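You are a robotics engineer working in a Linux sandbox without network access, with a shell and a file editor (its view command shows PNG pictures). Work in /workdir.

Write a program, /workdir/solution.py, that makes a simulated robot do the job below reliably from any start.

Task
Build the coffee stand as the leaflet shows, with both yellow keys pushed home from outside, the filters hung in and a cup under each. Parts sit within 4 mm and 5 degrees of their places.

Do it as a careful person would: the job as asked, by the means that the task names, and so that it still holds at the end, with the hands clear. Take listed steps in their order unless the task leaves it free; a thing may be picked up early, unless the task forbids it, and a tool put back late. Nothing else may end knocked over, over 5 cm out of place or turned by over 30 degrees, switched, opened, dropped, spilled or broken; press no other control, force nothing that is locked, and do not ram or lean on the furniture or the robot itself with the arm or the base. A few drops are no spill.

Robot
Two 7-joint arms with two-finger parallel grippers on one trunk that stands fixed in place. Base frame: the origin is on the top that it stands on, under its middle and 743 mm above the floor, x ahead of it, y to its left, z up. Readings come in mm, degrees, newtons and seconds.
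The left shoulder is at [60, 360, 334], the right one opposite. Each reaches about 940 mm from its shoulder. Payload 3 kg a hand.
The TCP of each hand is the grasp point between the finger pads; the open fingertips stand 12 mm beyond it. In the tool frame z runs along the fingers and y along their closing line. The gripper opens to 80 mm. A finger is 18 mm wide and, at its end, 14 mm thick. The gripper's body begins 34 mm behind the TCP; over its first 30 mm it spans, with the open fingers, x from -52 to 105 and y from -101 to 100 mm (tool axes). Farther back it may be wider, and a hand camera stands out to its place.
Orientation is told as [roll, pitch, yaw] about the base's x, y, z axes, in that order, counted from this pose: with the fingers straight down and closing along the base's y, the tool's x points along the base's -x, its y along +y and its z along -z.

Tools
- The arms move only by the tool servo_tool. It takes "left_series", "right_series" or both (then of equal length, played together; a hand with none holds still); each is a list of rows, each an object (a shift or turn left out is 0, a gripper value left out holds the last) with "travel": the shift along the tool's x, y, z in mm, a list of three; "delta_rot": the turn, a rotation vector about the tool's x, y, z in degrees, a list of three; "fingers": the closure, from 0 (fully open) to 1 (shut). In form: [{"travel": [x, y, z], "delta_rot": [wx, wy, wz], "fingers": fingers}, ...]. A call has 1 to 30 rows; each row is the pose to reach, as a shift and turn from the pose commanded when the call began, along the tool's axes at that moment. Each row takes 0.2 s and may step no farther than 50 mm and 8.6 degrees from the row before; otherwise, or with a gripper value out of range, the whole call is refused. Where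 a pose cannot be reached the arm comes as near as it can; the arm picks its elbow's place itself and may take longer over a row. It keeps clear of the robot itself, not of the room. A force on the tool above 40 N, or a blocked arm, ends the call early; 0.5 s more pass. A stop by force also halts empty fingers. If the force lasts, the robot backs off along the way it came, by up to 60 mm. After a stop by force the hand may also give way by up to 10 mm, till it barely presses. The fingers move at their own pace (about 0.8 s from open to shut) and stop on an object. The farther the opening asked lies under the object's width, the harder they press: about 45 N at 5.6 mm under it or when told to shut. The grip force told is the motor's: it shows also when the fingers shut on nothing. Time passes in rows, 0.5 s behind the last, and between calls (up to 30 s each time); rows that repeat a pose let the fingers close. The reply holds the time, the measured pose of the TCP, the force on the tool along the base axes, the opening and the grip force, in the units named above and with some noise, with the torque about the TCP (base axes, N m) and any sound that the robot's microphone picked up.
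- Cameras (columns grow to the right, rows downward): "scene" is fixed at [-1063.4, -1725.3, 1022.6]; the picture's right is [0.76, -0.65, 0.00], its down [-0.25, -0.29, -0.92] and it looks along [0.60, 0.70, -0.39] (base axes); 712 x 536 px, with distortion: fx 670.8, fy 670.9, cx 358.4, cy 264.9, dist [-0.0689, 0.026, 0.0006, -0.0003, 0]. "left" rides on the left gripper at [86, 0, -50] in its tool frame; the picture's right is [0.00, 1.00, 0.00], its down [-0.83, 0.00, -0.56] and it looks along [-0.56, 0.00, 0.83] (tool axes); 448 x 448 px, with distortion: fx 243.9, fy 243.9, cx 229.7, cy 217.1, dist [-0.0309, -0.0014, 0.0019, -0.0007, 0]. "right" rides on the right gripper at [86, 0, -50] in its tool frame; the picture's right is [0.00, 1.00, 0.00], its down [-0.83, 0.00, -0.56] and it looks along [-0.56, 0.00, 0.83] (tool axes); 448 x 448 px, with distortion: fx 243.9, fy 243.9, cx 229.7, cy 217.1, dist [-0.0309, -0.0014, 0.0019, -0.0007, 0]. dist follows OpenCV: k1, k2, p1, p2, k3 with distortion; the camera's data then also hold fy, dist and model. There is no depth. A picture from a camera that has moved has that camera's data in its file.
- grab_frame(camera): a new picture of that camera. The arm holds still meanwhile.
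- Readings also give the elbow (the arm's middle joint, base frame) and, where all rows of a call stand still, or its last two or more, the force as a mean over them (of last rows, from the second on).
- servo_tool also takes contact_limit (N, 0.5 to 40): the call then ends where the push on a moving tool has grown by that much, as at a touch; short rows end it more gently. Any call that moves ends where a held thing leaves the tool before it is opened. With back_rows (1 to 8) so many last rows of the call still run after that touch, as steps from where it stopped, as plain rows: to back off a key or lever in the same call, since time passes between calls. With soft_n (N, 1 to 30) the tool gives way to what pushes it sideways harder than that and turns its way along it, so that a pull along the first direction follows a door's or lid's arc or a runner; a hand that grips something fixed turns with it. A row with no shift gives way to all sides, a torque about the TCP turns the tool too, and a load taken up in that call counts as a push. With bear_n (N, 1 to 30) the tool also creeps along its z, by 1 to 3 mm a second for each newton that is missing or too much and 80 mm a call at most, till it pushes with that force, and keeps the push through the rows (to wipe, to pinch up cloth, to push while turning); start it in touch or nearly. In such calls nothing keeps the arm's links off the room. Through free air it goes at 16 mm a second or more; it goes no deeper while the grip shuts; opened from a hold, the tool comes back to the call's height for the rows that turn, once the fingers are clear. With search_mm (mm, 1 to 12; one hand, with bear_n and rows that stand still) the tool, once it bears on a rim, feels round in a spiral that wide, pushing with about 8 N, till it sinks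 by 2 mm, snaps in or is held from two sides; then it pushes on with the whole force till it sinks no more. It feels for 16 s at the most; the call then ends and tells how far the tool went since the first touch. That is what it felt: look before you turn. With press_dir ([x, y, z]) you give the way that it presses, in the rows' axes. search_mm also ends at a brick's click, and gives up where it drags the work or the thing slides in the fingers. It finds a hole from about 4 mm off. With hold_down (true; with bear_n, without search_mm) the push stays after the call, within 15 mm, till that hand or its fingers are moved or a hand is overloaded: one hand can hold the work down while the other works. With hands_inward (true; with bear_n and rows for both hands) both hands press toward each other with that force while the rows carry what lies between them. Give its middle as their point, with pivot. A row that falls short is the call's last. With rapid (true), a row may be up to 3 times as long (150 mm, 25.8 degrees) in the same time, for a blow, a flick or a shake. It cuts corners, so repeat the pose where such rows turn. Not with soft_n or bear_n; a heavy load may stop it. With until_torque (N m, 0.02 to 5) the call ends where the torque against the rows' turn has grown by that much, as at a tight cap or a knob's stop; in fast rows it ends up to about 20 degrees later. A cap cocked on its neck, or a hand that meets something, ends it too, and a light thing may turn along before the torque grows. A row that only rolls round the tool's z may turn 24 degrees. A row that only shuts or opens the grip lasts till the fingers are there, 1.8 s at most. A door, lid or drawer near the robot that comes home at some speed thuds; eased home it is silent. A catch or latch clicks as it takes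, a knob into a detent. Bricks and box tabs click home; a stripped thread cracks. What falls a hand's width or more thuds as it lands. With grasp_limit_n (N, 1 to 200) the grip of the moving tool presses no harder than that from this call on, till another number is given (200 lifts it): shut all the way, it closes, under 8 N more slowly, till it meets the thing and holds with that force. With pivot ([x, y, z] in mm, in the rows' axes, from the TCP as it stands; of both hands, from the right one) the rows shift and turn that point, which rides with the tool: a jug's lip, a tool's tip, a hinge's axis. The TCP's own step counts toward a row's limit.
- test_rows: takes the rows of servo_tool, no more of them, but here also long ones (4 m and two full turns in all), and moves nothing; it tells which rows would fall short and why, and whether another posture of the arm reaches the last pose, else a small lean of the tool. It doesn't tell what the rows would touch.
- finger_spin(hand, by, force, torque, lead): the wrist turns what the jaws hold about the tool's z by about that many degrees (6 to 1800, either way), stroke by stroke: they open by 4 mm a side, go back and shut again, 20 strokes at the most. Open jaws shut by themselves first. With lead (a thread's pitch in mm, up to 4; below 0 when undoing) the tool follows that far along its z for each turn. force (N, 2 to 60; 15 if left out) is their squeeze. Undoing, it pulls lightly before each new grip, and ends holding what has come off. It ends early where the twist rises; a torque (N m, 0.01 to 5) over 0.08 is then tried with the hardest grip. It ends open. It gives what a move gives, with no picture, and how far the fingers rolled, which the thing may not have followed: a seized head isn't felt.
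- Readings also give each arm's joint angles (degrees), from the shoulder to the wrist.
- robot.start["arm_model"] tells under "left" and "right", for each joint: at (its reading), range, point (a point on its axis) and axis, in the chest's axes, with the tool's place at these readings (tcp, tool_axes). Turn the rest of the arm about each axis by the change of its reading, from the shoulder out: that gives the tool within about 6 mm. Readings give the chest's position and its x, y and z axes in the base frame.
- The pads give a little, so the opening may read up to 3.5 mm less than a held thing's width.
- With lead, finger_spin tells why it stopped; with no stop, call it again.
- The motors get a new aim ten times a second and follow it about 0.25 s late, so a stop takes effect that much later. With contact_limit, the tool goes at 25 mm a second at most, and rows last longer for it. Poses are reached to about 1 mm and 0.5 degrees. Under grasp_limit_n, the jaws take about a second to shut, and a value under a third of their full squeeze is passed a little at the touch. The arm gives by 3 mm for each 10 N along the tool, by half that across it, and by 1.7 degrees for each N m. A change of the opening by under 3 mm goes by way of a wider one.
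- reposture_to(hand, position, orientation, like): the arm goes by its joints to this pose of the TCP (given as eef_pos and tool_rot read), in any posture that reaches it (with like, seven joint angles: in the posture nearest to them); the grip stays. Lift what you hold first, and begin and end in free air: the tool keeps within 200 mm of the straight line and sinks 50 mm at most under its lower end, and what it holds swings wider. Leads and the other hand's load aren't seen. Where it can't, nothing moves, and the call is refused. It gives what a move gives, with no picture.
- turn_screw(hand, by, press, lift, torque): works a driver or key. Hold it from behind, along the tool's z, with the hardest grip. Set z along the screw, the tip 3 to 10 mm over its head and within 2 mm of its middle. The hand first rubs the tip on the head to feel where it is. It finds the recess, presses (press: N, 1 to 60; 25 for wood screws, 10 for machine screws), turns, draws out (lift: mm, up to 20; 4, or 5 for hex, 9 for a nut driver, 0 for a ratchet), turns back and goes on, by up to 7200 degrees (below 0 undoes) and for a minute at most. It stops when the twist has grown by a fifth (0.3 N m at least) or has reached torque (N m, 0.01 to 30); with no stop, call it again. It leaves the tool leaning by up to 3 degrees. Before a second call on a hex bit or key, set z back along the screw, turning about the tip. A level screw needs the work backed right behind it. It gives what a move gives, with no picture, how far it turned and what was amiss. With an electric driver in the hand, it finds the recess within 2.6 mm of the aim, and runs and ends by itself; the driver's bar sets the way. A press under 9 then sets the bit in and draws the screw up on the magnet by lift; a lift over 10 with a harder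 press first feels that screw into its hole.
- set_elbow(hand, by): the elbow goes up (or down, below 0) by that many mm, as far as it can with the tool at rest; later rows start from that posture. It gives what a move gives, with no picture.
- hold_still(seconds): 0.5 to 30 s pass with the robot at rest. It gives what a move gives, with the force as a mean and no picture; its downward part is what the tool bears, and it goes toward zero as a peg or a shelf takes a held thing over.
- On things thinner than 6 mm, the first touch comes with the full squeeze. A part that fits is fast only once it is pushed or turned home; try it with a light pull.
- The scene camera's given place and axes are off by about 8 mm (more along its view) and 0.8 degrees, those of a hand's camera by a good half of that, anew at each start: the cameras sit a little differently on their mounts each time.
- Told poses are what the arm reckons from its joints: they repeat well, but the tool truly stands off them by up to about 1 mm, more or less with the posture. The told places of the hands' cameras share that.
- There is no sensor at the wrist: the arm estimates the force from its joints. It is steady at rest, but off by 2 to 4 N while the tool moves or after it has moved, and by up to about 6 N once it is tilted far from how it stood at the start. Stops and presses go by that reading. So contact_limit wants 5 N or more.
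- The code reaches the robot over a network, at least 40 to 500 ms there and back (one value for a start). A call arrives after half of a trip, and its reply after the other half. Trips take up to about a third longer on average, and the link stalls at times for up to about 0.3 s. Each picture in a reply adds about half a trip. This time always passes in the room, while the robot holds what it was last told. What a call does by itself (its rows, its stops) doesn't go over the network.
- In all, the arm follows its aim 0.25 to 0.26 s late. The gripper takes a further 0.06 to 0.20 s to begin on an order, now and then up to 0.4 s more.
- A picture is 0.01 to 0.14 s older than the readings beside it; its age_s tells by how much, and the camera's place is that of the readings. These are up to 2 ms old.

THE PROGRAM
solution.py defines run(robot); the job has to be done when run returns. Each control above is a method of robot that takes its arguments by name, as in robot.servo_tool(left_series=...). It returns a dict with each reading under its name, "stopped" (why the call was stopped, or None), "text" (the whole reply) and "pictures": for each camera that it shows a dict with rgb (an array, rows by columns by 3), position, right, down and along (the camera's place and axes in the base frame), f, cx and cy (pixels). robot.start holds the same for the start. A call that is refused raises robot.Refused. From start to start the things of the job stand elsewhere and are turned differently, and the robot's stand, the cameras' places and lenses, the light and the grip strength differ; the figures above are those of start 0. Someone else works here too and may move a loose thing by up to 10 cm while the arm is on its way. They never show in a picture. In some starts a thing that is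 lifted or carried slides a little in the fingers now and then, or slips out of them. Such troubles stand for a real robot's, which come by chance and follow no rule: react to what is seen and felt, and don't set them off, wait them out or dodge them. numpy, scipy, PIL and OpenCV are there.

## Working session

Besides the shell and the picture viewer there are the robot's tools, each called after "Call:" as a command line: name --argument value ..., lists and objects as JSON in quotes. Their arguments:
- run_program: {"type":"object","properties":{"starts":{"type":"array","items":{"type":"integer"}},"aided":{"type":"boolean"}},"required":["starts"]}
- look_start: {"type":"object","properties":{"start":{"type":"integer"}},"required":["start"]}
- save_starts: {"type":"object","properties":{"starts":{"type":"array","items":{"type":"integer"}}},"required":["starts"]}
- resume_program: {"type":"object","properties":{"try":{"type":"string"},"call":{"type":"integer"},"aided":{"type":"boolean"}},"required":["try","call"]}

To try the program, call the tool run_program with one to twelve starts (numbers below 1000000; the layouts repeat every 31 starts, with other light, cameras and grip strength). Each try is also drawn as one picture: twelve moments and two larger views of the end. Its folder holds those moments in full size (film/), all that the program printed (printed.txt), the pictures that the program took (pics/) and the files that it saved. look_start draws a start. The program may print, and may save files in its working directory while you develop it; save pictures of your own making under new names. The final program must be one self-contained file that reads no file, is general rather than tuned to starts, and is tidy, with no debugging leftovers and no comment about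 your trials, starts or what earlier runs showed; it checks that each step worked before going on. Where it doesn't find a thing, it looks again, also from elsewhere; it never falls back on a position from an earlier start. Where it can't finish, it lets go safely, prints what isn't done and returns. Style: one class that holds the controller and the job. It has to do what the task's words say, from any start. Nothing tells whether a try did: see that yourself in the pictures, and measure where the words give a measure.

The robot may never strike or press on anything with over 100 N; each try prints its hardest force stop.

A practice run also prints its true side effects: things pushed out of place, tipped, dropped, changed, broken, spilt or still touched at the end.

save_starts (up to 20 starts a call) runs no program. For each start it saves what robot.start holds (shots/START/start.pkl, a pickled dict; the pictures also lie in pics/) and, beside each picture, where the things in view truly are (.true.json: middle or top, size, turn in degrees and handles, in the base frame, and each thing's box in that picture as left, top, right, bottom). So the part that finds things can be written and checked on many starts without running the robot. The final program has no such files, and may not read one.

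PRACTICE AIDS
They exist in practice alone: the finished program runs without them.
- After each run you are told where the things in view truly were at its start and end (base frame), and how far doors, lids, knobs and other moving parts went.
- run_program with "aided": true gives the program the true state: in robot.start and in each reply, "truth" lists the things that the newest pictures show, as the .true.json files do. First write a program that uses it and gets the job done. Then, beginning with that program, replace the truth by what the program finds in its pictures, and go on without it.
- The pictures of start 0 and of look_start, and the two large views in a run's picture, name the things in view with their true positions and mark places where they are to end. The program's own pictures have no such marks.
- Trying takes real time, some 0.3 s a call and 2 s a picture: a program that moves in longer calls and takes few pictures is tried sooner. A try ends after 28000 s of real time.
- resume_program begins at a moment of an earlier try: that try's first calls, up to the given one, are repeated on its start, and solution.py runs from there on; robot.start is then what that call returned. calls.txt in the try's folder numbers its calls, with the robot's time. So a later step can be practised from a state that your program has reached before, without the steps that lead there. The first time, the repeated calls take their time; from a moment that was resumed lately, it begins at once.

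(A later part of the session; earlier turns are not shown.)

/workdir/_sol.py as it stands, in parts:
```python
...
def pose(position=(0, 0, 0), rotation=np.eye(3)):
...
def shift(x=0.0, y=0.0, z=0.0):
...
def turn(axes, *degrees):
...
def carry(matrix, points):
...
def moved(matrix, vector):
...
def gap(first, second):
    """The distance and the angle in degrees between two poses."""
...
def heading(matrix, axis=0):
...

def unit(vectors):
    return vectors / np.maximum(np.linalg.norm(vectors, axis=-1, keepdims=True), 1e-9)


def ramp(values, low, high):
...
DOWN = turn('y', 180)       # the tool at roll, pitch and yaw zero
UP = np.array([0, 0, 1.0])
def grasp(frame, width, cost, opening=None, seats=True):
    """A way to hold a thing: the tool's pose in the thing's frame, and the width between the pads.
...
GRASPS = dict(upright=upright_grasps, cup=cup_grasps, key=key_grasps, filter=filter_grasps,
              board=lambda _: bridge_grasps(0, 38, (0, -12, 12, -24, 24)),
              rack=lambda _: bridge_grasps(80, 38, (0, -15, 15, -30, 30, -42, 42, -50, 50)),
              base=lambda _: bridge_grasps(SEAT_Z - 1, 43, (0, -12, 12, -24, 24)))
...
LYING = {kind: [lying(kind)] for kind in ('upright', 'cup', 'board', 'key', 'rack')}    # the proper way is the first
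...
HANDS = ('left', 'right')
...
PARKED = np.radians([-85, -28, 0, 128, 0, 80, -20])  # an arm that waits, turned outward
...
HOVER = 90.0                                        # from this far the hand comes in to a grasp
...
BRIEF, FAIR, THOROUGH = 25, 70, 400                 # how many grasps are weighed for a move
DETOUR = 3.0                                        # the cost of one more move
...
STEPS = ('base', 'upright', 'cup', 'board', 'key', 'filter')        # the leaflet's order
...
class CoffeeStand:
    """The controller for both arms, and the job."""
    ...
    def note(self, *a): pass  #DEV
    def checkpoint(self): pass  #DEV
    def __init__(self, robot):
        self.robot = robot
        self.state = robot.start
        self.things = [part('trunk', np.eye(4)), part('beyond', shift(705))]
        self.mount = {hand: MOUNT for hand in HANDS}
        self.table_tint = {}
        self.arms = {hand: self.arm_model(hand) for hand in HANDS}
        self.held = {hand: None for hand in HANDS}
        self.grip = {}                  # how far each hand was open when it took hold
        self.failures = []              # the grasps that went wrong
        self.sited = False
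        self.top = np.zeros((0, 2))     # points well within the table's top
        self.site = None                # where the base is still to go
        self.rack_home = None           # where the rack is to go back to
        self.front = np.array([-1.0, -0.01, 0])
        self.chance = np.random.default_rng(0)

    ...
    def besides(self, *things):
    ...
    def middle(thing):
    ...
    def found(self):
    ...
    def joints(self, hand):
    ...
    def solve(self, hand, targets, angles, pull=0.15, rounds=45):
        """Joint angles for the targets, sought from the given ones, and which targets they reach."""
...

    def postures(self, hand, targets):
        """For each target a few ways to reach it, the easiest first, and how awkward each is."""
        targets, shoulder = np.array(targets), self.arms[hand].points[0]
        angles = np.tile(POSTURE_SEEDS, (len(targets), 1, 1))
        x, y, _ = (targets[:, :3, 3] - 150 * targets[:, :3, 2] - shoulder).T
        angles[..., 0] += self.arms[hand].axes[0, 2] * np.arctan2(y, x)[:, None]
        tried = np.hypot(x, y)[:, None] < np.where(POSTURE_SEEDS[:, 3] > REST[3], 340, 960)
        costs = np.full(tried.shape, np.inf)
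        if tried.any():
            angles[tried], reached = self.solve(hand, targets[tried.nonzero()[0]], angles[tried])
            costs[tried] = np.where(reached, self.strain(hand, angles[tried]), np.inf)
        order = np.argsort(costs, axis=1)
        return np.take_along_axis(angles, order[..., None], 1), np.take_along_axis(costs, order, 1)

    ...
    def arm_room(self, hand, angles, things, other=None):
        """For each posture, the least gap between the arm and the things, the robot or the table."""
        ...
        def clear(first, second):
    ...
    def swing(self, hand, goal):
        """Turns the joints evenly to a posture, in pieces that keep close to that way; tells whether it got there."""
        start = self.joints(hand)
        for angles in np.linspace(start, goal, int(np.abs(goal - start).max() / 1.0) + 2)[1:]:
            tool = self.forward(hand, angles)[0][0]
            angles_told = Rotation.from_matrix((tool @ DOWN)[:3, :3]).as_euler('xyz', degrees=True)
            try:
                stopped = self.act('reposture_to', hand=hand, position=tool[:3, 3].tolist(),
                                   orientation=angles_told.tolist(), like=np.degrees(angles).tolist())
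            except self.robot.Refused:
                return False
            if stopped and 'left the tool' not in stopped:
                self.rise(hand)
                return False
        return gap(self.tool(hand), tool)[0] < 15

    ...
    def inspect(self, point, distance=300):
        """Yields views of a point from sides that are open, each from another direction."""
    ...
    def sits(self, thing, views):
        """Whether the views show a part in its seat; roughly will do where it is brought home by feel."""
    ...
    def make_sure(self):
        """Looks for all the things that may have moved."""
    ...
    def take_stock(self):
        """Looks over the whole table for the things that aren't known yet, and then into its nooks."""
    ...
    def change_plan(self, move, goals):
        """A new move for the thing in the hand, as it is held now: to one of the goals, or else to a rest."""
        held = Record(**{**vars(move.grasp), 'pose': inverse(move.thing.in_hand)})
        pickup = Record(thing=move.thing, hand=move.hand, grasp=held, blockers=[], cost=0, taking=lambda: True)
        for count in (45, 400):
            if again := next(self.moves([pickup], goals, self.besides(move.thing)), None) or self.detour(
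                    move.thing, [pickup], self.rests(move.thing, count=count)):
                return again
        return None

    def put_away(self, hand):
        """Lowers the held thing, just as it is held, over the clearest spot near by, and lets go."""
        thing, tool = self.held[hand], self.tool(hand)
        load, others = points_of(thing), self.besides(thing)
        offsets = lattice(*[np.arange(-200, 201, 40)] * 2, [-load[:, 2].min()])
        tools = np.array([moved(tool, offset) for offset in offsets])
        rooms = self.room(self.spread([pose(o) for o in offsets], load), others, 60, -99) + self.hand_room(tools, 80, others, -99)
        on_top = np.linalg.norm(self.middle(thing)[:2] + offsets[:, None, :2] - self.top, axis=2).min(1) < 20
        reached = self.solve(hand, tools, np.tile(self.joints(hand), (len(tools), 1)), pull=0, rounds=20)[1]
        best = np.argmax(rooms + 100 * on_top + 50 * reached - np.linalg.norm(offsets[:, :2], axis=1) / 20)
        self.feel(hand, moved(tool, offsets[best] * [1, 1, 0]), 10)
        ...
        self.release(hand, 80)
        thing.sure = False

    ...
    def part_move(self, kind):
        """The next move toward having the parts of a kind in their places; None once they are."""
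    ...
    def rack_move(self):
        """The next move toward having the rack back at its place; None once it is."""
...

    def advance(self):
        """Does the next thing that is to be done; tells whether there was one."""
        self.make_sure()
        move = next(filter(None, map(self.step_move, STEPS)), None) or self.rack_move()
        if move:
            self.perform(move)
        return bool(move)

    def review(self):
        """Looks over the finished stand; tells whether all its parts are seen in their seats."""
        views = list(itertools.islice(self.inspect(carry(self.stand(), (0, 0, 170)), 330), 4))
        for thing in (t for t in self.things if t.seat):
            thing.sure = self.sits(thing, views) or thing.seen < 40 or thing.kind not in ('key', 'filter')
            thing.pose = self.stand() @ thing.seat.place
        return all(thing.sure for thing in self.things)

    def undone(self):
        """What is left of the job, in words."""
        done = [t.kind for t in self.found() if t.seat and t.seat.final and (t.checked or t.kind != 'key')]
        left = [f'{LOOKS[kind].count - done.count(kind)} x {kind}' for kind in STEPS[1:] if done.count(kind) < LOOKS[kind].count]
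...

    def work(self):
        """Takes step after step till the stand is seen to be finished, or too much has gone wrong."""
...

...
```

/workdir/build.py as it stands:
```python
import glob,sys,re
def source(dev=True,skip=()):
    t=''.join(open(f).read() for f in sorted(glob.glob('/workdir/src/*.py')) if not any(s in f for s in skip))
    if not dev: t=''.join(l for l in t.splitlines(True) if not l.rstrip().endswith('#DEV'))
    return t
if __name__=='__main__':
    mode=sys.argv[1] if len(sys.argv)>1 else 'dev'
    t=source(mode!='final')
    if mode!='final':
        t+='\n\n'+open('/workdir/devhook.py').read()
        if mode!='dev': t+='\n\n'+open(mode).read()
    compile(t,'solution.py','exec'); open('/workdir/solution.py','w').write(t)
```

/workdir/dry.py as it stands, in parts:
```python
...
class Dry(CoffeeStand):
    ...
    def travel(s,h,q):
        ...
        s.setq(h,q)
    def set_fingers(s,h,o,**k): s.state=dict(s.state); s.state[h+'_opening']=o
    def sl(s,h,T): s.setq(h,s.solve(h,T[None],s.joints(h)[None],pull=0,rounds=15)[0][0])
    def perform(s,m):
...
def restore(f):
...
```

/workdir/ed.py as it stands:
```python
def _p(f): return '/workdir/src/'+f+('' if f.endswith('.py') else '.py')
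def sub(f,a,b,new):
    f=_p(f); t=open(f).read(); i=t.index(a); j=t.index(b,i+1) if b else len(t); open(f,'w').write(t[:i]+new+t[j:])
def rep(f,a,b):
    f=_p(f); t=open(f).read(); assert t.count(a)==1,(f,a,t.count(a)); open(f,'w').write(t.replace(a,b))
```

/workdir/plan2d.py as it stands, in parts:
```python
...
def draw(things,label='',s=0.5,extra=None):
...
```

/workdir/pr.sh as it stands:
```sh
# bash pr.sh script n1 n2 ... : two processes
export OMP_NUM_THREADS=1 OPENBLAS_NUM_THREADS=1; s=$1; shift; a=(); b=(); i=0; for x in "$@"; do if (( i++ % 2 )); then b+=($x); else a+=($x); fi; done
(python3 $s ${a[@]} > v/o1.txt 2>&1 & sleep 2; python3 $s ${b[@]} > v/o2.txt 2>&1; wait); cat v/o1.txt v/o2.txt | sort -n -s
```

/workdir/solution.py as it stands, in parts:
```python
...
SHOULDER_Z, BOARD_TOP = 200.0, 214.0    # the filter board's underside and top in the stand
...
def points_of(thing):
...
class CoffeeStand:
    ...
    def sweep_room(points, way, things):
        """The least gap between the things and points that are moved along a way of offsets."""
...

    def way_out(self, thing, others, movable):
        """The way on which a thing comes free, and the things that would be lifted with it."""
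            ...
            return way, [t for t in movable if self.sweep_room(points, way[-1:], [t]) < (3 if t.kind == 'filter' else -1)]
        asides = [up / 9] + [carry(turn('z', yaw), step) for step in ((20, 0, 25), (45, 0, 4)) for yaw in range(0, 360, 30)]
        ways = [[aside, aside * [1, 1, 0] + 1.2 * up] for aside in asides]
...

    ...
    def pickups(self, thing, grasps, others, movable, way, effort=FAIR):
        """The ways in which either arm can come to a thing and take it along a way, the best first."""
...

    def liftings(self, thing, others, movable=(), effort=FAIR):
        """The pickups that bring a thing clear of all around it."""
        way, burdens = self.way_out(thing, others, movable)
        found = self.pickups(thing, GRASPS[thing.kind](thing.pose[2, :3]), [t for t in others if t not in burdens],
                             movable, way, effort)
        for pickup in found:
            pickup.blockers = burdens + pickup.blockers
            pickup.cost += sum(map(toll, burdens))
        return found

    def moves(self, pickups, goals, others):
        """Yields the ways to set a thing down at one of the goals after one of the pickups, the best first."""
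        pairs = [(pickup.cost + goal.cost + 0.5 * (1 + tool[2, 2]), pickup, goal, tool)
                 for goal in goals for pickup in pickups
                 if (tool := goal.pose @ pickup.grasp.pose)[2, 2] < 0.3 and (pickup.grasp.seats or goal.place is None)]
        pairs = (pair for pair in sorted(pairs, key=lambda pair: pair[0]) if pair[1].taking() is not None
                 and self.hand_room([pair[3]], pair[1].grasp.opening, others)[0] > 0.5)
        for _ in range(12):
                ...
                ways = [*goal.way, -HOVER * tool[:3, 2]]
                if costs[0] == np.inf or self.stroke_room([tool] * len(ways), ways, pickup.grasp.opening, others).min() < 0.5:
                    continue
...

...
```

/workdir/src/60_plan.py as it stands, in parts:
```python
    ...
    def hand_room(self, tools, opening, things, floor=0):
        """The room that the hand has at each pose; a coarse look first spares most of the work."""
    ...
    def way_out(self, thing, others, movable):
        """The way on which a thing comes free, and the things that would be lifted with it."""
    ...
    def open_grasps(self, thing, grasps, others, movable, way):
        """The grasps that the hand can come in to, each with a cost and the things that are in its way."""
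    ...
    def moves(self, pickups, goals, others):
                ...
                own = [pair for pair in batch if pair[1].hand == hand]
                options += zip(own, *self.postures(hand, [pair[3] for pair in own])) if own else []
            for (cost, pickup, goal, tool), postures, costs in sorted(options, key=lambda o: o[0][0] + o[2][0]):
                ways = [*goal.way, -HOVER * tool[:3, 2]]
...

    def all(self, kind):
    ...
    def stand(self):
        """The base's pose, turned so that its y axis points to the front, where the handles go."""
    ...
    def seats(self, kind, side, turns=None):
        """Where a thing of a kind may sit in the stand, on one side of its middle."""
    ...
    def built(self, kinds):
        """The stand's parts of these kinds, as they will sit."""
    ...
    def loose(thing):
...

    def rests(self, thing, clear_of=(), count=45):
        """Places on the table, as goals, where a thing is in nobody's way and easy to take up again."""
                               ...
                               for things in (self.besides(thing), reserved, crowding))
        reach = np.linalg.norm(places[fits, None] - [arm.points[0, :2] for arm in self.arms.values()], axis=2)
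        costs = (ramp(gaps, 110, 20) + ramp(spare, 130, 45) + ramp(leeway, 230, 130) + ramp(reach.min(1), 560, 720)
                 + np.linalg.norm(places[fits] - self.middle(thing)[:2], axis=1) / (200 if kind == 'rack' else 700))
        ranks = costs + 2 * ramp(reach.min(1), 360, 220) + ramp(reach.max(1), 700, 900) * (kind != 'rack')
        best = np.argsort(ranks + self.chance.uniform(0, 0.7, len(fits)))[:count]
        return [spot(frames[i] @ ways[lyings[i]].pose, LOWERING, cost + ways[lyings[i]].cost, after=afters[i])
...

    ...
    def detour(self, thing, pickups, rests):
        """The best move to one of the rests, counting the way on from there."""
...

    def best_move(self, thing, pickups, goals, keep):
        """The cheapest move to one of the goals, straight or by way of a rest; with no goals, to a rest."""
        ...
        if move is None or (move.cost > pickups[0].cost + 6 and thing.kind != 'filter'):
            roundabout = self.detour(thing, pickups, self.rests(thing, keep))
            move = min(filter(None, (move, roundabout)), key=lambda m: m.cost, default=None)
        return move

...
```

View /workdir/v/m.png

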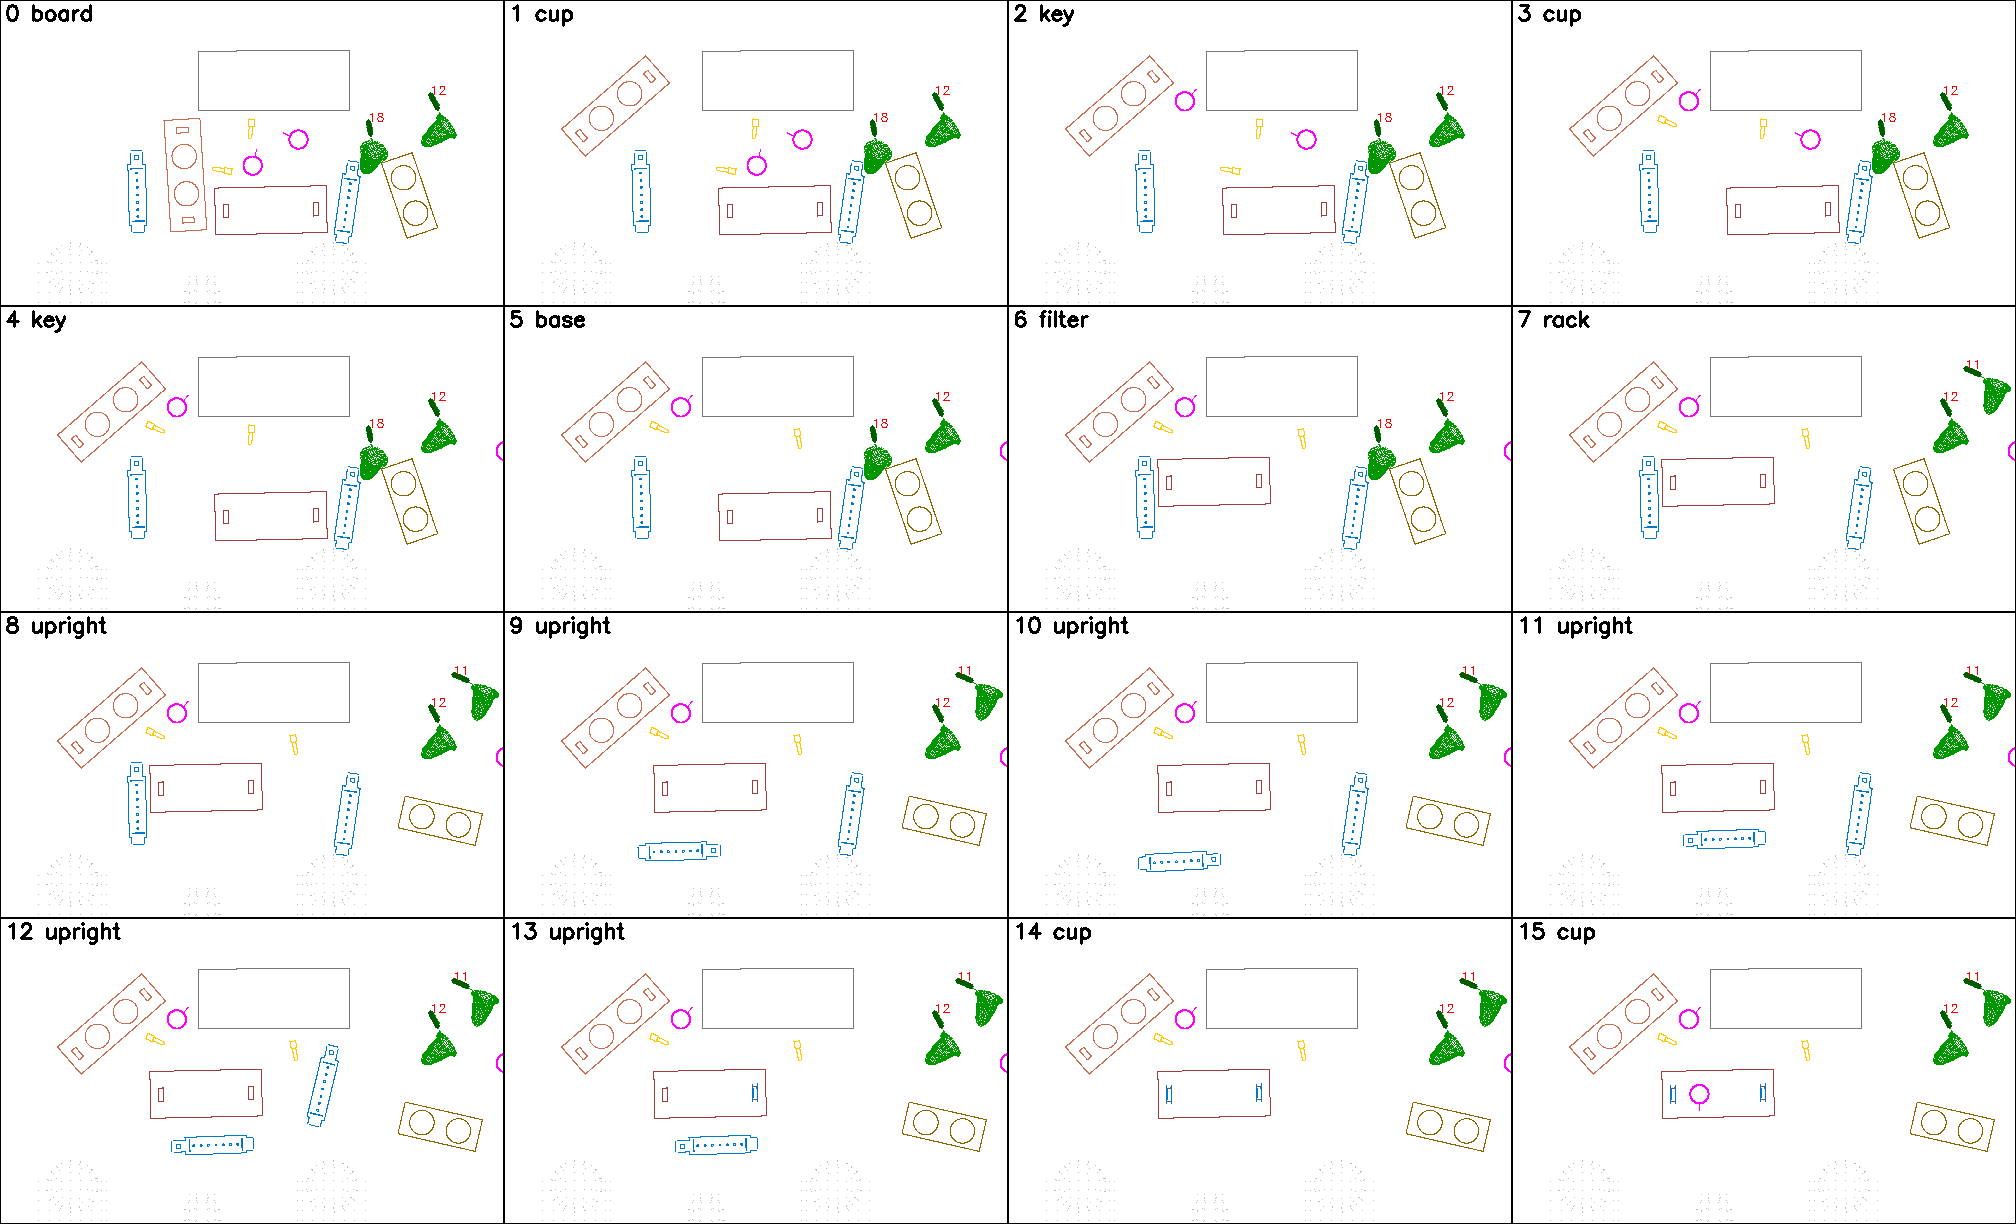

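```bash
cd /workdir; python3 - <<'E'
from ed import *
rep('60_plan',"""        reach = np.linalg.norm(places[fits, None] - [arm.points[0, :2] for arm in self.arms.values()], axis=2)
""","""        outward = places[fits, None] - [arm.points[0, :2] for arm in self.arms.values()]
        reach = np.linalg.norm(outward, axis=2)
""")
rep('60_plan',"""        best = np.argsort(ranks + self""","""        if kind == 'upright':       # it is stood up most easily when its head points away from an arm
            ranks += 2 * ramp(((unit(outward) * afters[fits, None, :2, 0]).sum(2) * (np.abs(reach - 500) < 180)).max(1), 0.9, 0.3)
        best = np.argsort(ranks + self""")
rep('50_arm','''    def postures(self, hand, targets):
        """For each target a few ways to reach it, the easiest first, and how awkward each is."""
''','''    def postures(self, hand, targets, before=None):
        """For each target a few ways to reach it, the easiest first, and how awkward each is.

        Where the postures that come `before` are given, turning the wrist over from them counts as awkward.
        """
''')
rep('50_arm',"        order = np.argsort(costs, axis=1)\n","""        if before is not None:
            costs += 4 * (np.abs(angles[..., 4] - np.array(before)[:, None, 4]) > 2.2)
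        order = np.argsort(costs, axis=1)
""")
rep('60_plan',"                options += zip(own, *self.postures(hand, [pair[3] for pair in own])) if own else []\n",
"""                if own:
                    options += zip(own, *self.postures(hand, [pair[3] for pair in own], [pair[1].taking() for pair in own]))
""")
rep('85_hands',"blockers=[], cost=0, taking=lambda: True)","blockers=[], cost=0,\n                        taking=lambda: self.joints(move.hand))")
rep('70_move',"""            angles_told = Rotation.from_matrix((tool @ DOWN)[:3, :3]).as_euler('xyz', degrees=True)
""","")
rep('70_move',"orientation=angles_told.tolist(), like","orientation=roll_pitch_yaw(tool @ DOWN), like")
rep('00_head',"def unit(vectors):","""def roll_pitch_yaw(matrix):
    yaw = heading(matrix)
    rest = turn('z', -yaw) @ matrix
    return np.degrees([np.arctan2(-rest[1, 2], rest[1, 1]), np.arctan2(-rest[2, 0], rest[0, 0])]).tolist() + [float(yaw)]


def unit(vectors):""")
sub('90_job',"    def work(self):",None,'''    def empty_hands(self):
        for hand in HANDS:
            if self.held[hand]:
                self.put_away(hand)

    def persist(self, step, patience):
        """Repeats a step till it tells that nothing is left to do, or too much has gone wrong."""
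        for _ in range(5 * patience):
            self.checkpoint()  #DEV
            try:
                self.empty_hands()
                if not step():
                    return
            except Exception as setback:
                self.note('SETBACK', setback if type(setback) is Setback else __import__('traceback').format_exc())  #DEV
                patience -= 1
                if not patience:
                    return print('Giving up:', setback)

    def tidy(self):
        """Does the next thing toward leaving the place in order; tells whether there was one."""
        self.make_sure()
        if move := self.rack_move():
            self.perform(move)
        return bool(move)

    def withdraw(self):
        for hand in HANDS:
            self.travel(hand, PARKED)

    def build(self):
        """Does the job, or as much of it as can be done, and leaves both hands empty and clear."""
        self.persist(self.advance, 25)
        self.persist(self.tidy, 4)
        self.persist(self.withdraw, 3)
        print('Not done: ' + ', '.join(self.undone()) if self.undone() else 'The coffee stand is built.')


def run(robot):
    CoffeeStand(robot).build()
''')
sub('90_job',"    def advance(self):","    def undone",'''    def advance(self):
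        """Does the next thing that is to be done; tells whether there was one."""
        if not self.found():
            self.take_stock()
        self.make_sure()
        if move := next(filter(None, map(self.step_move, STEPS)), None) or self.rack_move():
            self.perform(move)
        return bool(move) or not self.review()

    def review(self):
        """Looks over the finished stand; tells whether all its parts are seen in their seats."""
        views = list(itertools.islice(self.inspect(carry(self.stand(), (0, 0, 170)), 330), 4))
        self.reviews += 1
        for thing in (t for t in self.things if t.seat):
            thing.sure = self.sits(thing, views) or thing.seen < 40 or thing.kind not in ('key', 'filter')
            thing.pose = self.stand() @ thing.seat.place
        return all(thing.sure for thing in self.things) or self.reviews > 2

''')
rep('20_class',"        self.sited = False\n","        self.sited = False              # whether the base's site is chosen\n        self.reviews = 0\n")
t=open('dry.py').read()
t=t.replace("    def set_fingers","    def review(s): return True\n    def set_fingers")
open('dry.py','w').write(t)
E
python3 build.py dev; python3 - <<'E'
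import sys; sys.path.insert(0,'/workdir')
from dev import *
e=0
for R in Rotation.random(300).as_matrix().tolist()+[turn('y',90)[:3,:3],turn('xy',30,-90)[:3,:3]]:
    P=pose((0,0,0),R); e=max(e,gap(turn('xyz',*roll_pitch_yaw(P)),P)[1])
print(e)
E
(timeout 570 bash pr.sh dry.py 4 0 1 3 5 6 7 8 10 11 12 14 15 16 | cut -c1-330) ; cat v/o1.txt v/o2.txt | wc -l
```

```text
4.317867272727132e-14
0 66s 18 [319.   4.] bo:l12/12 cu:l0/0 ba:l0/0 fi:r82/2 ra:r50/50 U:r34/56 cu:r30/30 U:r34/56 C:r0/0 C:l15/15 B:l0/0 K:l0/0 K:l15/15 pl pr fi^r22/65 F:r7/7 fi^r20/71 F:l14/14 R:r50/50
Traceback (most recent call last):
  File "/workdir/dry.py", line 54, in <module>
    for a in sys.argv[1:]: dry(int(a))
                           ~~~^^^^^^^^
  File "/workdir/dry.py", line 42, in dry
    if not job.advance(): break
           ~~~~~~~~~~~^^
  File "/workdir/_sol.py", line 2342, in advance
    self.make_sure()
    ~~~~~~~~~~~~~~^^
  File "/workdir/_sol.py", line 1975, in make_sure
    views = self.seek(thing)
  File "/workdir/_sol.py", line 1950, in seek
    views += itertools.islice(self.inspect(place, distance), 3)
  File "/workdir/_sol.py", line 1859, in inspect
    yield self.look(best.hand)
          ~~~~~~~~~^^^^^^^^^^^
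  File "/workdir/_sol.py", line 1818, in look
    return self.make_view(hand, self.robot.grab_frame(camera=hand)['pictures'][hand])
                                ^^^^^^^^^^^^^^^^^^^^^
AttributeError: 'types.SimpleNamespace' object has no attribute 'grab_frame'
1 44s 15 [339. -51.] bo:l0/0 cu:r0/0 ke:l20/20 ke:l0/0 ba:l0/0 U:l24/66 U:r34/56 C:r0/0 C:l30/30 B:l0/0 K:r0/0 K:l0/0 pl pr F:r52/20 fi^r31/72 F:l7/7
3 80s 18 [317.   4.] bo:l12/12 ke:r0/0 cu:r0/0 ba:l0/0 fi:r21/20 up:r34/34 U:r12/78 U:l34/56 C:r0/0 C:l30/30 B:l0/0 K:l0/0 ke:l0/0 K:r0/0 pr pl fi^r20/71 F:r45/45 fi^r41/66 F:r7/7
4 145s 25 [313. -11.] bo:l0/0 cu:l0/0 ke:l0/0 cu:r15/15 ke:r0/0 ba:l0/0 fi:r20/19 ra:r30/30 up:r0/0 up:r34/34 up:r0/0 up:l12/12 U:r34/56 up:l24/24 U:l34/56 C:r0/0 C:l0/0 B:l0/0 K:l30/30 K:r15/15 pl pr fi^r20/71 F:l32/32 fi^r23/64 F:l7/7 R:r30/30
5 63s 18 [318.  -9.] bo:l12/12 cu:l0/0 ke:l0/0 ba:l0/0 ra:r30/30 U:r34/56 U:l34/56 C:l0/0 C:l30/30 B:l0/0 K:r15/15 ke:r40/40 K:r30/30 pl pr fi^r14/65 F:r45/45 fi^r40/71 F:r7/7 R:r30/30
7 59s 17 [337. -26.] bo:l0/0 cu:l0/0 ke:r0/0 ba:l0/0 fi:r22/13 U:r34/56 U:l34/56 C:r0/0 C:r30/30 B:l0/0 K:r0/0 K:r15/15 pr pl F:r21/64 ra:r50/50 fi^r32/72 F:r7/7 R:r50/50
10 120s 23 [318.  12.] bo:r12/12 cu:r0/0 ke:l20/20 ba:l0/0 fi:r40/21 up:r20/20 fi:r52/13 ra:r50/50 U:r34/56 U:r34/56 C:r0/0 cu:r30/30 C:l0/0 B:l0/0 K:l15/15 ra:r15/15 ke:r48/48 K:r0/0 pl pr fi^r20/71 F:l32/32 ~ !!NOROUTE20 fi^r31/79 F:l7/7 R:r50/50
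12 65s 19 [349. -95.] cu:l0/0 cu:l0/0 ke:l0/0 ke:l0/0 ba:l0/0 fi:r50/43 up:r34/34 U:r34/56 U:l34/56 C:l0/0 C:l30/30 B:l0/0 K:l0/0 K:l0/0 pl pr fi^r30/72 F:l7/7 fi:r33/33 fi^r40/73 F:l14/14
15 67s 18 [333. -32.] bo:l0/0 ke:l0/0 ba:l0/0 cu:l0/0 fi:r40/33 ra:r50/50 U:r34/56 U:r34/56 C:l0/0 C:r0/0 B:l0/0 K:l0/0 K:r15/15 pl pr fi^r21/64 F:l7/7 fi^r30/72 F:r14/14 R:r50/50
30
```

```bash
cd /workdir; python3 - <<'E'
t=open('dry.py').read()
t=t.replace("    def set_fingers","    def make_sure(s): pass\n    def set_fingers")
open('dry.py','w').write(t)
E
export OMP_NUM_THREADS=1; (python3 dry.py 8 11 > v/o3.txt & sleep 3; python3 dry.py 6; wait; cat v/o3.txt) | cut -c1-330
```

```text
6 58s 16 [344. -69.] cu:l0/0 ke:l15/15 cu:l0/0 ke:r0/0 ba:l0/0 fi:r22/20 ra:r15/15 U:l34/56 U:r12/78 C:l0/0 C:l30/30 B:r12/12 K:l0/0 K:r0/0 pl pr ra:r0/0 F:r30/72 !!filter !!filter !!RACK
8 60s 18 [275. 130.] bo:l12/12 cu:l0/0 ke:r0/0 ba:l12/12 fi:l7/18 U:r34/56 U:l34/56 C:r0/0 cu:l0/0 C:r30/30 B:l24/24 K:r0/0 ke:r0/0 K:r15/15 pr pr F:l30/72 fi:r55/56 fi^l17/58 F:r36/36
11 80s 20 [351. -76.] bo:l0/0 cu:l0/0 ke:r0/0 ke:r0/0 ba:l0/0 fi:r22/20 fi:r10/10 ra:r30/30 U:r34/56 up:r34/34 U:r24/66 C:l0/0 C:r30/30 B:l0/0 K:r0/0 K:l15/15 pr pl F:r21/64 fi^l17/58 F:l0/0 R:r30/30
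```

```bash
cd /workdir; cat > t36.py <<'E'
from dry import *
job,_=restore('v/st_%s_stuck.pkl'%sys.argv[1]); kind=sys.argv[2]
cv2.imwrite('v/m.png',plan2d.draw(job.things,'stuck',.6))
nm=job.next_move
def next_move(thing,goals=(),keep=()):
    print('next_move',thing.kind,len(goals),[t.kind for t in keep]); m=nm(thing,goals,keep); print(' ->',thing.kind,m and (m.thing.kind,m.goal.pose[:2,3])); return m
job.next_move=next_move
li=job.liftings
def liftings(thing,others,movable=(),effort=FAIR):
    P=li(thing,others,movable,effort)
    if effort>BRIEF: print('  liftings',thing.kind,effort,len(P),[(p.hand[0],round(float(p.cost),1),p.grasp.width,[b.kind for b in p.blockers],p.taking() is not None) for p in P[:6]],sum(p.taking() is not None for p in P))
    return P
job.liftings=liftings
rs=job.rests
def rests(*a,**k):
    x=rs(*a,**k); print('  rests',a[0].kind,len(x),[(int(g.pose[0,3]),int(g.pose[1,3])) for g in x[:6]]); return x
job.rests=rests
try: job.part_move(kind)
except Setback as e: print(e)
E
python3 t36.py 6 filter | cut -c1-400
```

```text
next_move filter 1 []
  liftings filter 70 15 [('l', 3.4, 55, [], False), ('l', 3.4, 55, [], False), ('l', 3.5, 55, [], False), ('l', 3.5, 55, [], False), ('l', 3.5, 55, [], False), ('l', 3.6, 55, [], False)] 0
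  rests filter 45 [(418, 306), (397, 284), (416, 280), (440, 285), (387, 233), (435, 308)]
  liftings filter 400 15 [('l', 3.4, 55, [], False), ('l', 3.4, 55, [], False), ('l', 3.5, 55, [], False), ('l', 3.5, 55, [], False), ('l', 3.5, 55, [], False), ('l', 3.6, 55, [], False)] 0
  rests filter 45 [(419, 274), (428, 248), (443, 303), (406, 279), (471, 250), (421, 314)]
 -> filter None
no way to put a filter in its place
```

View /workdir/v/m.png

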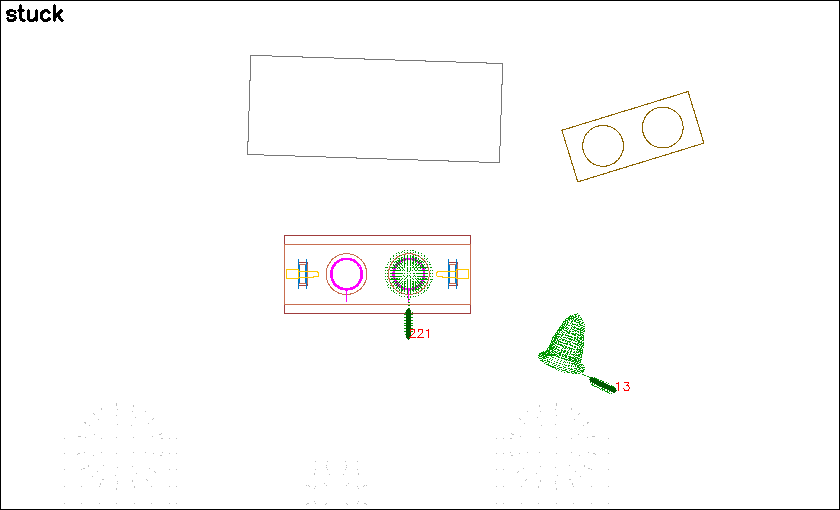

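```bash
cd /workdir; cat > t37.py <<'E'
from dry import *
job,_=restore('v/st_6_stuck.pkl')
k=[k for k in job.all('filter') if not k.seat][0]; print(k.pose,k.shifts)
others=job.besides(k); mov=[t for t in others if job.loose(t)]
way,b=job.way_out(k,others,mov); print(way)
G=[g for g in GRASPS['filter'](k.pose[2,:3]) if (k.pose@g.pose)[2,2]<0]
O=job.open_grasps(k,G,others,mov,way); print(len(G),len(O))
O2=job.open_grasps(k,G,others,mov,[way[0]]); print(len(O2))
out=unit((job.middle(k)-job.arms['right'].points[0])*[1,1,0])
way2=[8*out+7*UP,70*out+55*UP]
for w in (way,way2):
  O=job.open_grasps(k,G,others,mov,w)
  tools=[k.pose@o.grasp.pose for o in O]
  q,c=job.postures('right',tools); print(len(O),(c[:,0]<np.inf).sum())
  for o,tool,qq,cc in zip(O,tools,q,c):
    if cc[0]<np.inf:
        row=[tool@shift(z=-HOVER),tool,*(moved(tool,x) for x in w)]
        f,r=job.solve('right',np.array(row),np.tile(qq[0],(4,1)),pull=0,rounds=12); low,high=job.arms['right'].limits
        print(o.grasp.width,round(o.cost,1),tool[:3,3].round(),tool[:3,2],round(cc[0],1),r.astype(int),np.minimum(f-low,high-f).min().round(2),job.arm_room('right',f,others,PARKED).round())
E
python3 t37.py | head -50
```

```text
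[[  -0.4     0.15   -0.9   199.  ]
 [  -0.85   -0.44    0.3  -375.86]
 [  -0.35    0.89    0.3    40.63]
 [   0.      0.      0.      1.  ]] 0
[array([ 0.,  0., 10.]), array([  0.,   0., 108.])]
1432 20
20
20 6
55 3.0 [ 224. -386.   37.] [-0.45  0.52 -0.73] 1.5 [1 1 0 0] 0.07 [38. 28. 34. 38.]
55 3.0 [ 223. -385.   39.] [-0.25  0.21 -0.95] 2.6 [0 1 1 0] 0.07 [38. 34. 35. 38.]
55 3.0 [ 224. -383.   39.] [-0.33 -0.04 -0.94] 2.9 [0 1 1 0] 0.07 [38.  2.  5. 34.]
55 3.0 [ 224. -383.   39.] [-0.33 -0.04 -0.94] 2.8 [0 1 1 0] 0.07 [38. 37. 38. 38.]
55 3.0 [ 226. -382.   37.] [-0.67 -0.17 -0.72] 1.2 [1 1 1 0] 0.07 [28. 13. 17. 38.]
55 3.0 [ 226. -382.   37.] [-0.67 -0.17 -0.72] 1.3 [1 1 1 0] 0.07 [29. 16. 19. 38.]
20 6
55 3.0 [ 224. -386.   37.] [-0.45  0.52 -0.73] 1.5 [1 1 1 1] 0.07 [38. 28. 36. 38.]
55 3.0 [ 223. -385.   39.] [-0.25  0.21 -0.95] 2.6 [0 1 1 0] 0.07 [38. 34. 38. 38.]
55 3.0 [ 224. -383.   39.] [-0.33 -0.04 -0.94] 2.9 [0 1 0 0] 0.07 [38.  2. 12. 38.]
55 3.0 [ 224. -383.   39.] [-0.33 -0.04 -0.94] 2.8 [0 1 1 0] 0.07 [38. 37. 38. 38.]
55 3.0 [ 226. -382.   37.] [-0.67 -0.17 -0.72] 1.2 [1 1 1 1] 0.11 [28. 13. 17. 38.]
55 3.0 [ 226. -382.   37.] [-0.67 -0.17 -0.72] 1.3 [1 1 1 1] 0.11 [29. 16. 19. 38.]
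```

```bash
cd /workdir; python3 - <<'E'
from ed import *
sub('60_plan',"    def way_out(","        asides = ",'''    def way_out(self, thing, others, movable, up):
        """The way on which a thing comes free, and the things that would be lifted with it."""
        points = points_of(thing)
        if thing.kind == 'key' and thing.pose[2, 3] > SHOULDER_Z:
            return [-36 * thing.pose[:3, 0], -36 * thing.pose[:3, 0] + up / 2], []
        if thing.kind != 'filter':
            return [up / 9, up], [t for t in movable if self.sweep_room(points, [up], [t]) < (3 if t.kind == 'filter' else -1)]
''')
sub('60_plan',"    def liftings(","    def moves(",'''    def liftings(self, thing, others, movable=(), effort=FAIR):
        """The pickups that bring a thing clear of all around it: straight up or, at an arm's foot, outward."""
        out = min(((self.middle(thing) - arm.points[0]) * [1, 1, 0] for arm in self.arms.values()), key=np.linalg.norm)
        for up in (HOVER * UP, 70 * unit(out) + 55 * UP):
            way, burdens = self.way_out(thing, others, movable, up)
            found = self.pickups(thing, GRASPS[thing.kind](thing.pose[2, :3]), [t for t in others if t not in burdens],
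                                 movable, way, effort)
            if np.linalg.norm(out) > 270 or any(pickup.taking() is not None for pickup in found):
                break
        for pickup in found:
            pickup.blockers = burdens + pickup.blockers
            pickup.cost += sum(map(toll, burdens))
        return found

''')
E
python3 build.py dev; python3 t36.py 6 filter | cut -c1-300; cp solution.py /tmp/sol_020.py; (nohup bash pr.sh dry.py 6 14 16 17 18 19 20 21 22 23 24 26 27 28 29 30 > v/dryall.txt 2>&1 &)
```

```text
next_move filter 1 []
  liftings filter 70 15 [('l', 3.4, 55, [], False), ('l', 3.4, 55, [], False), ('l', 3.5, 55, [], False), ('l', 3.5, 55, [], False), ('l', 3.5, 55, [], False), ('l', 3.6, 55, [], False)] 2
  rests filter 45 [(407, 289), (411, 257), (442, 285), (366, 281), (378, -687), (135, 35)]
  liftings filter 400 15 [('l', 3.4, 55, [], False), ('l', 3.4, 55, [], False), ('l', 3.5, 55, [], False), ('l', 3.5, 55, [], False), ('l', 3.5, 55, [], False), ('l', 3.6, 55, [], False)] 2
  rests filter 45 [(394, 276), (484, 286), (461, 307), (432, 279), (429, 283), (480, 268)]
 -> filter None
no way to put a filter in its place
```

```bash
cd /workdir; pkill -f dry.py; python3 - <<'E'
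from ed import *
rep('60_plan',"    def best_move(",'''    def move_aside(self, thing, pickups, keep=()):
        """The best move to a rest on the table; where the handiest rests don't serve, many more are weighed."""
        best = None
        for count in (45, 600) if any(pickup.taking() is not None for pickup in pickups) else ():
            move = self.detour(thing, pickups, self.rests(thing, keep, count))
            best = min(filter(None, (best, move)), key=lambda m: m.cost, default=None)
            if best and best.cost < pickups[0].cost + DETOUR + 15:
                break
        return best

    def best_move(''')
rep('60_plan',"""            roundabout = self.detour(thing, pickups, self.rests(thing, keep))
            move = min(filter(None, (move, roundabout)), key=lambda m: m.cost, default=None)
""","""            move = min(filter(None, (move, self.move_aside(thing, pickups, keep))), key=lambda m: m.cost, default=None)
""")
rep('60_plan',"def rests(self, thing, clear_of=(), count=45):","def rests(self, thing, clear_of, count):")
sub('85_hands',"        for count in (45, 400):","    def put_away",'''        return next(self.moves([pickup], goals, self.besides(move.thing)), None) or self.move_aside(move.thing, [pickup])

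''')
E
python3 build.py dev; time python3 t36.py 6 filter | cut -c1-300
```

```text
next_move filter 1 []
  liftings filter 70 15 [('l', 3.4, 55, [], False), ('l', 3.4, 55, [], False), ('l', 3.5, 55, [], False), ('l', 3.5, 55, [], False), ('l', 3.5, 55, [], False), ('l', 3.6, 55, [], False)] 2
  rests filter 45 [(407, 289), (411, 257), (442, 285), (366, 281), (378, -687), (135, 35)]
  rests filter 600 [(432, 303), (375, 304), (439, 272), (463, 311), (383, 310), (418, 298)]
  liftings filter 400 15 [('l', 3.4, 55, [], False), ('l', 3.4, 55, [], False), ('l', 3.5, 55, [], False), ('l', 3.5, 55, [], False), ('l', 3.5, 55, [], False), ('l', 3.6, 55, [], False)] 2
  rests filter 45 [(426, 279), (411, 283), (468, 279), (476, 313), (325, -638), (417, 262)]
  rests filter 600 [(405, 259), (384, 267), (384, 233), (423, 314), (359, 280), (412, 248)]
 -> filter None
no way to put a filter in its place
real	0m4.497s
user	0m5.305s
sys	0m0.299s
```

```bash
cd /workdir; cat > t37.py <<'E'
from dry import *
job,_=restore('v/st_6_stuck.pkl')
k=[k for k in job.all('filter') if not k.seat][0]
others=job.besides(k)
P=[p for p in job.liftings(k,others,[],THOROUGH) if p.taking() is not None]
print(k.pose[2],[w.pose[2].round(2) for w in LYING['filter']])
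R=job.rests(k,(),60)
for g in R[:30]:
    tool=g.pose@P[0].grasp.pose
    print(g.pose[2].round(2),tool[:3,3].round(),tool[:3,2],job.hand_room([tool],76,others),job.postures('right',[tool])[1][0,0])
E
python3 t37.py | head -50
```

```text
[-0.35  0.89  0.3  40.63] [array([-0.34, -0.89,  0.3 , 37.46]), array([-0.34,  0.89,  0.3 , 37.46]), array([-0.34, -0.89,  0.3 , 37.46]), array([-0.34,  0.89,  0.3 , 37.46]), array([-0.21, -0.8 ,  0.56, 53.48]), array([-0.21,  0.8 ,  0.56, 53.48]), array([-0.1 , -0.64,  0.76, 66.76]), array([-0.1 ,  0.64,  0.76, 66.76])]
[-0.21  0.8   0.56 53.48] [431. 281.  42.] [-0.87 -0.09 -0.48] [-2.54] inf
[-0.1   0.64  0.76 66.76] [424. 240.  49.] [-0.86  0.45 -0.23] [-40.53] 0.6460589683803128
[-0.34  0.89  0.3  37.46] [449. 259.  34.] [-0.48  0.5  -0.72] [0.28] 0.4538048173342194
[-0.1  -0.64  0.76 66.76] [356. 269.  44.] [ 0.61 -0.5   0.62] [-148.72] inf
[-0.34 -0.89  0.3  37.46] [ 397. -669.   27.] [-0.84  0.27  0.47] [-130.59] inf
[-0.1  -0.64  0.76 66.76] [121.  42.  44.] [-0.31 -0.72  0.62] [-148.72] 2.6755711439776895
[-0.34  0.89  0.3  37.46] [ 306. -663.   34.] [-0.48  0.5  -0.72] [0.28] 0.11229917417752719
[-0.1  -0.64  0.76 66.76] [431. 228.  44.] [0.71 0.34 0.62] [-148.72] 1.5177828038758758
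[-0.1  -0.64  0.76 66.76] [ 419. -669.   44.] [-0.67  0.42  0.62] [-148.72] inf
[-0.34  0.89  0.3  37.46] [444. 286.  34.] [-0.3   0.63 -0.72] [0.28] 0.6754388176722378
[-0.1   0.64  0.76 66.76] [437. 231.  49.] [ 0.63  0.74 -0.23] [-17.06] inf
[-0.34  0.89  0.3  37.46] [ 293. -667.   34.] [-0.62  0.31 -0.72] [0.28] 0.09991929636626434
[-0.21  0.8   0.56 53.48] [496. 275.  42.] [-0.87  0.1  -0.48] [-2.54] inf
[-0.21  0.8   0.56 53.48] [506. 293.  42.] [-0.88 -0.03 -0.48] [-8.35] inf
[-0.1  -0.64  0.76 66.76] [392. 320.  44.] [ 0.75 -0.24  0.62] [-148.72] inf
[-0.21  0.8   0.56 53.48] [419. 249.  42.] [-0.43  0.77 -0.48] [-2.54] 0.567010988396954
[-0.34  0.89  0.3  37.46] [441. 309.  34.] [ 0.33  0.62 -0.72] [0.28] 0.7765844240958801
[-0.21 -0.8   0.56 53.48] [ 414. -657.   36.] [-0.81  0.09  0.59] [-149.8] inf
[-0.1  -0.64  0.76 66.76] [116.  20.  44.] [-0.74 -0.27  0.62] [-148.72] 0.6441410798373233
[-0.21  0.8   0.56 53.48] [480. 289.  42.] [-0.86  0.17 -0.48] [-2.54] inf
[-0.1  -0.64  0.76 66.76] [464. 280.  44.] [-0.69  0.39  0.62] [-148.72] inf
[-0.1  -0.64  0.76 66.76] [490. 266.  44.] [0.   0.79 0.62] [-148.72] 2.207334756555755
[-0.21  0.8   0.56 53.48] [519. 282.  42.] [-0.81  0.35 -0.48] [-5.13] inf
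[-0.34 -0.89  0.3  37.46] [424. 232.  27.] [-0.7   0.54  0.47] [-130.59] inf
[-0.34 -0.89  0.3  37.46] [381. 300.  27.] [ 0.62 -0.63  0.47] [-130.59] inf
[-0.1  -0.64  0.76 66.76] [465. 325.  44.] [-0.53 -0.58  0.62] [-148.72] inf
[-0.21  0.8   0.56 53.48] [385. 326.  42.] [-0.08 -0.87 -0.48] [-2.54] inf
[-0.21 -0.8   0.56 53.48] [498. 293.  36.] [-0.71  0.4   0.59] [-149.8] inf
[-0.34 -0.89  0.3  37.46] [394. 308.  27.] [0.5  0.73 0.47] [-130.59] 1.8263905376771308
[-0.34  0.89  0.3  37.46] [ 379. -686.   34.] [ 0.55 -0.43 -0.72] [0.28] inf
```

```bash
cd /workdir; python3 - <<'E'
from ed import *
rep('60_plan',"self.hand_room([pair[3]], pair[1].grasp.opening, others)[0] > 0.5)","self.hand_room([pair[3]], pair[1].grasp.opening, others, -3)[0] > 0.5)")
rep('60_plan',"ways, pickup.grasp.opening, others).min() < 0.5:","ways, pickup.grasp.opening, others, -3).min() < 0.5:")
E
python3 build.py dev; time python3 t36.py 6 filter | cut -c1-300;  cp solution.py /tmp/sol_020.py; (nohup bash pr.sh dry.py 6 14 16 17 18 19 20 21 22 23 24 26 27 28 29 30 > v/dryall.txt 2>&1 &); sleep 8
```

```text
next_move filter 1 []
  liftings filter 70 15 [('l', 3.4, 55, [], False), ('l', 3.4, 55, [], False), ('l', 3.5, 55, [], False), ('l', 3.5, 55, [], False), ('l', 3.5, 55, [], False), ('l', 3.6, 55, [], False)] 2
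  rests filter 45 [(407, 289), (411, 257), (442, 285), (366, 281), (378, -687), (135, 35)]
 -> filter ('filter', array([ 277.57, -644.94]))
real	0m5.233s
user	0m5.507s
sys	0m0.206s
```

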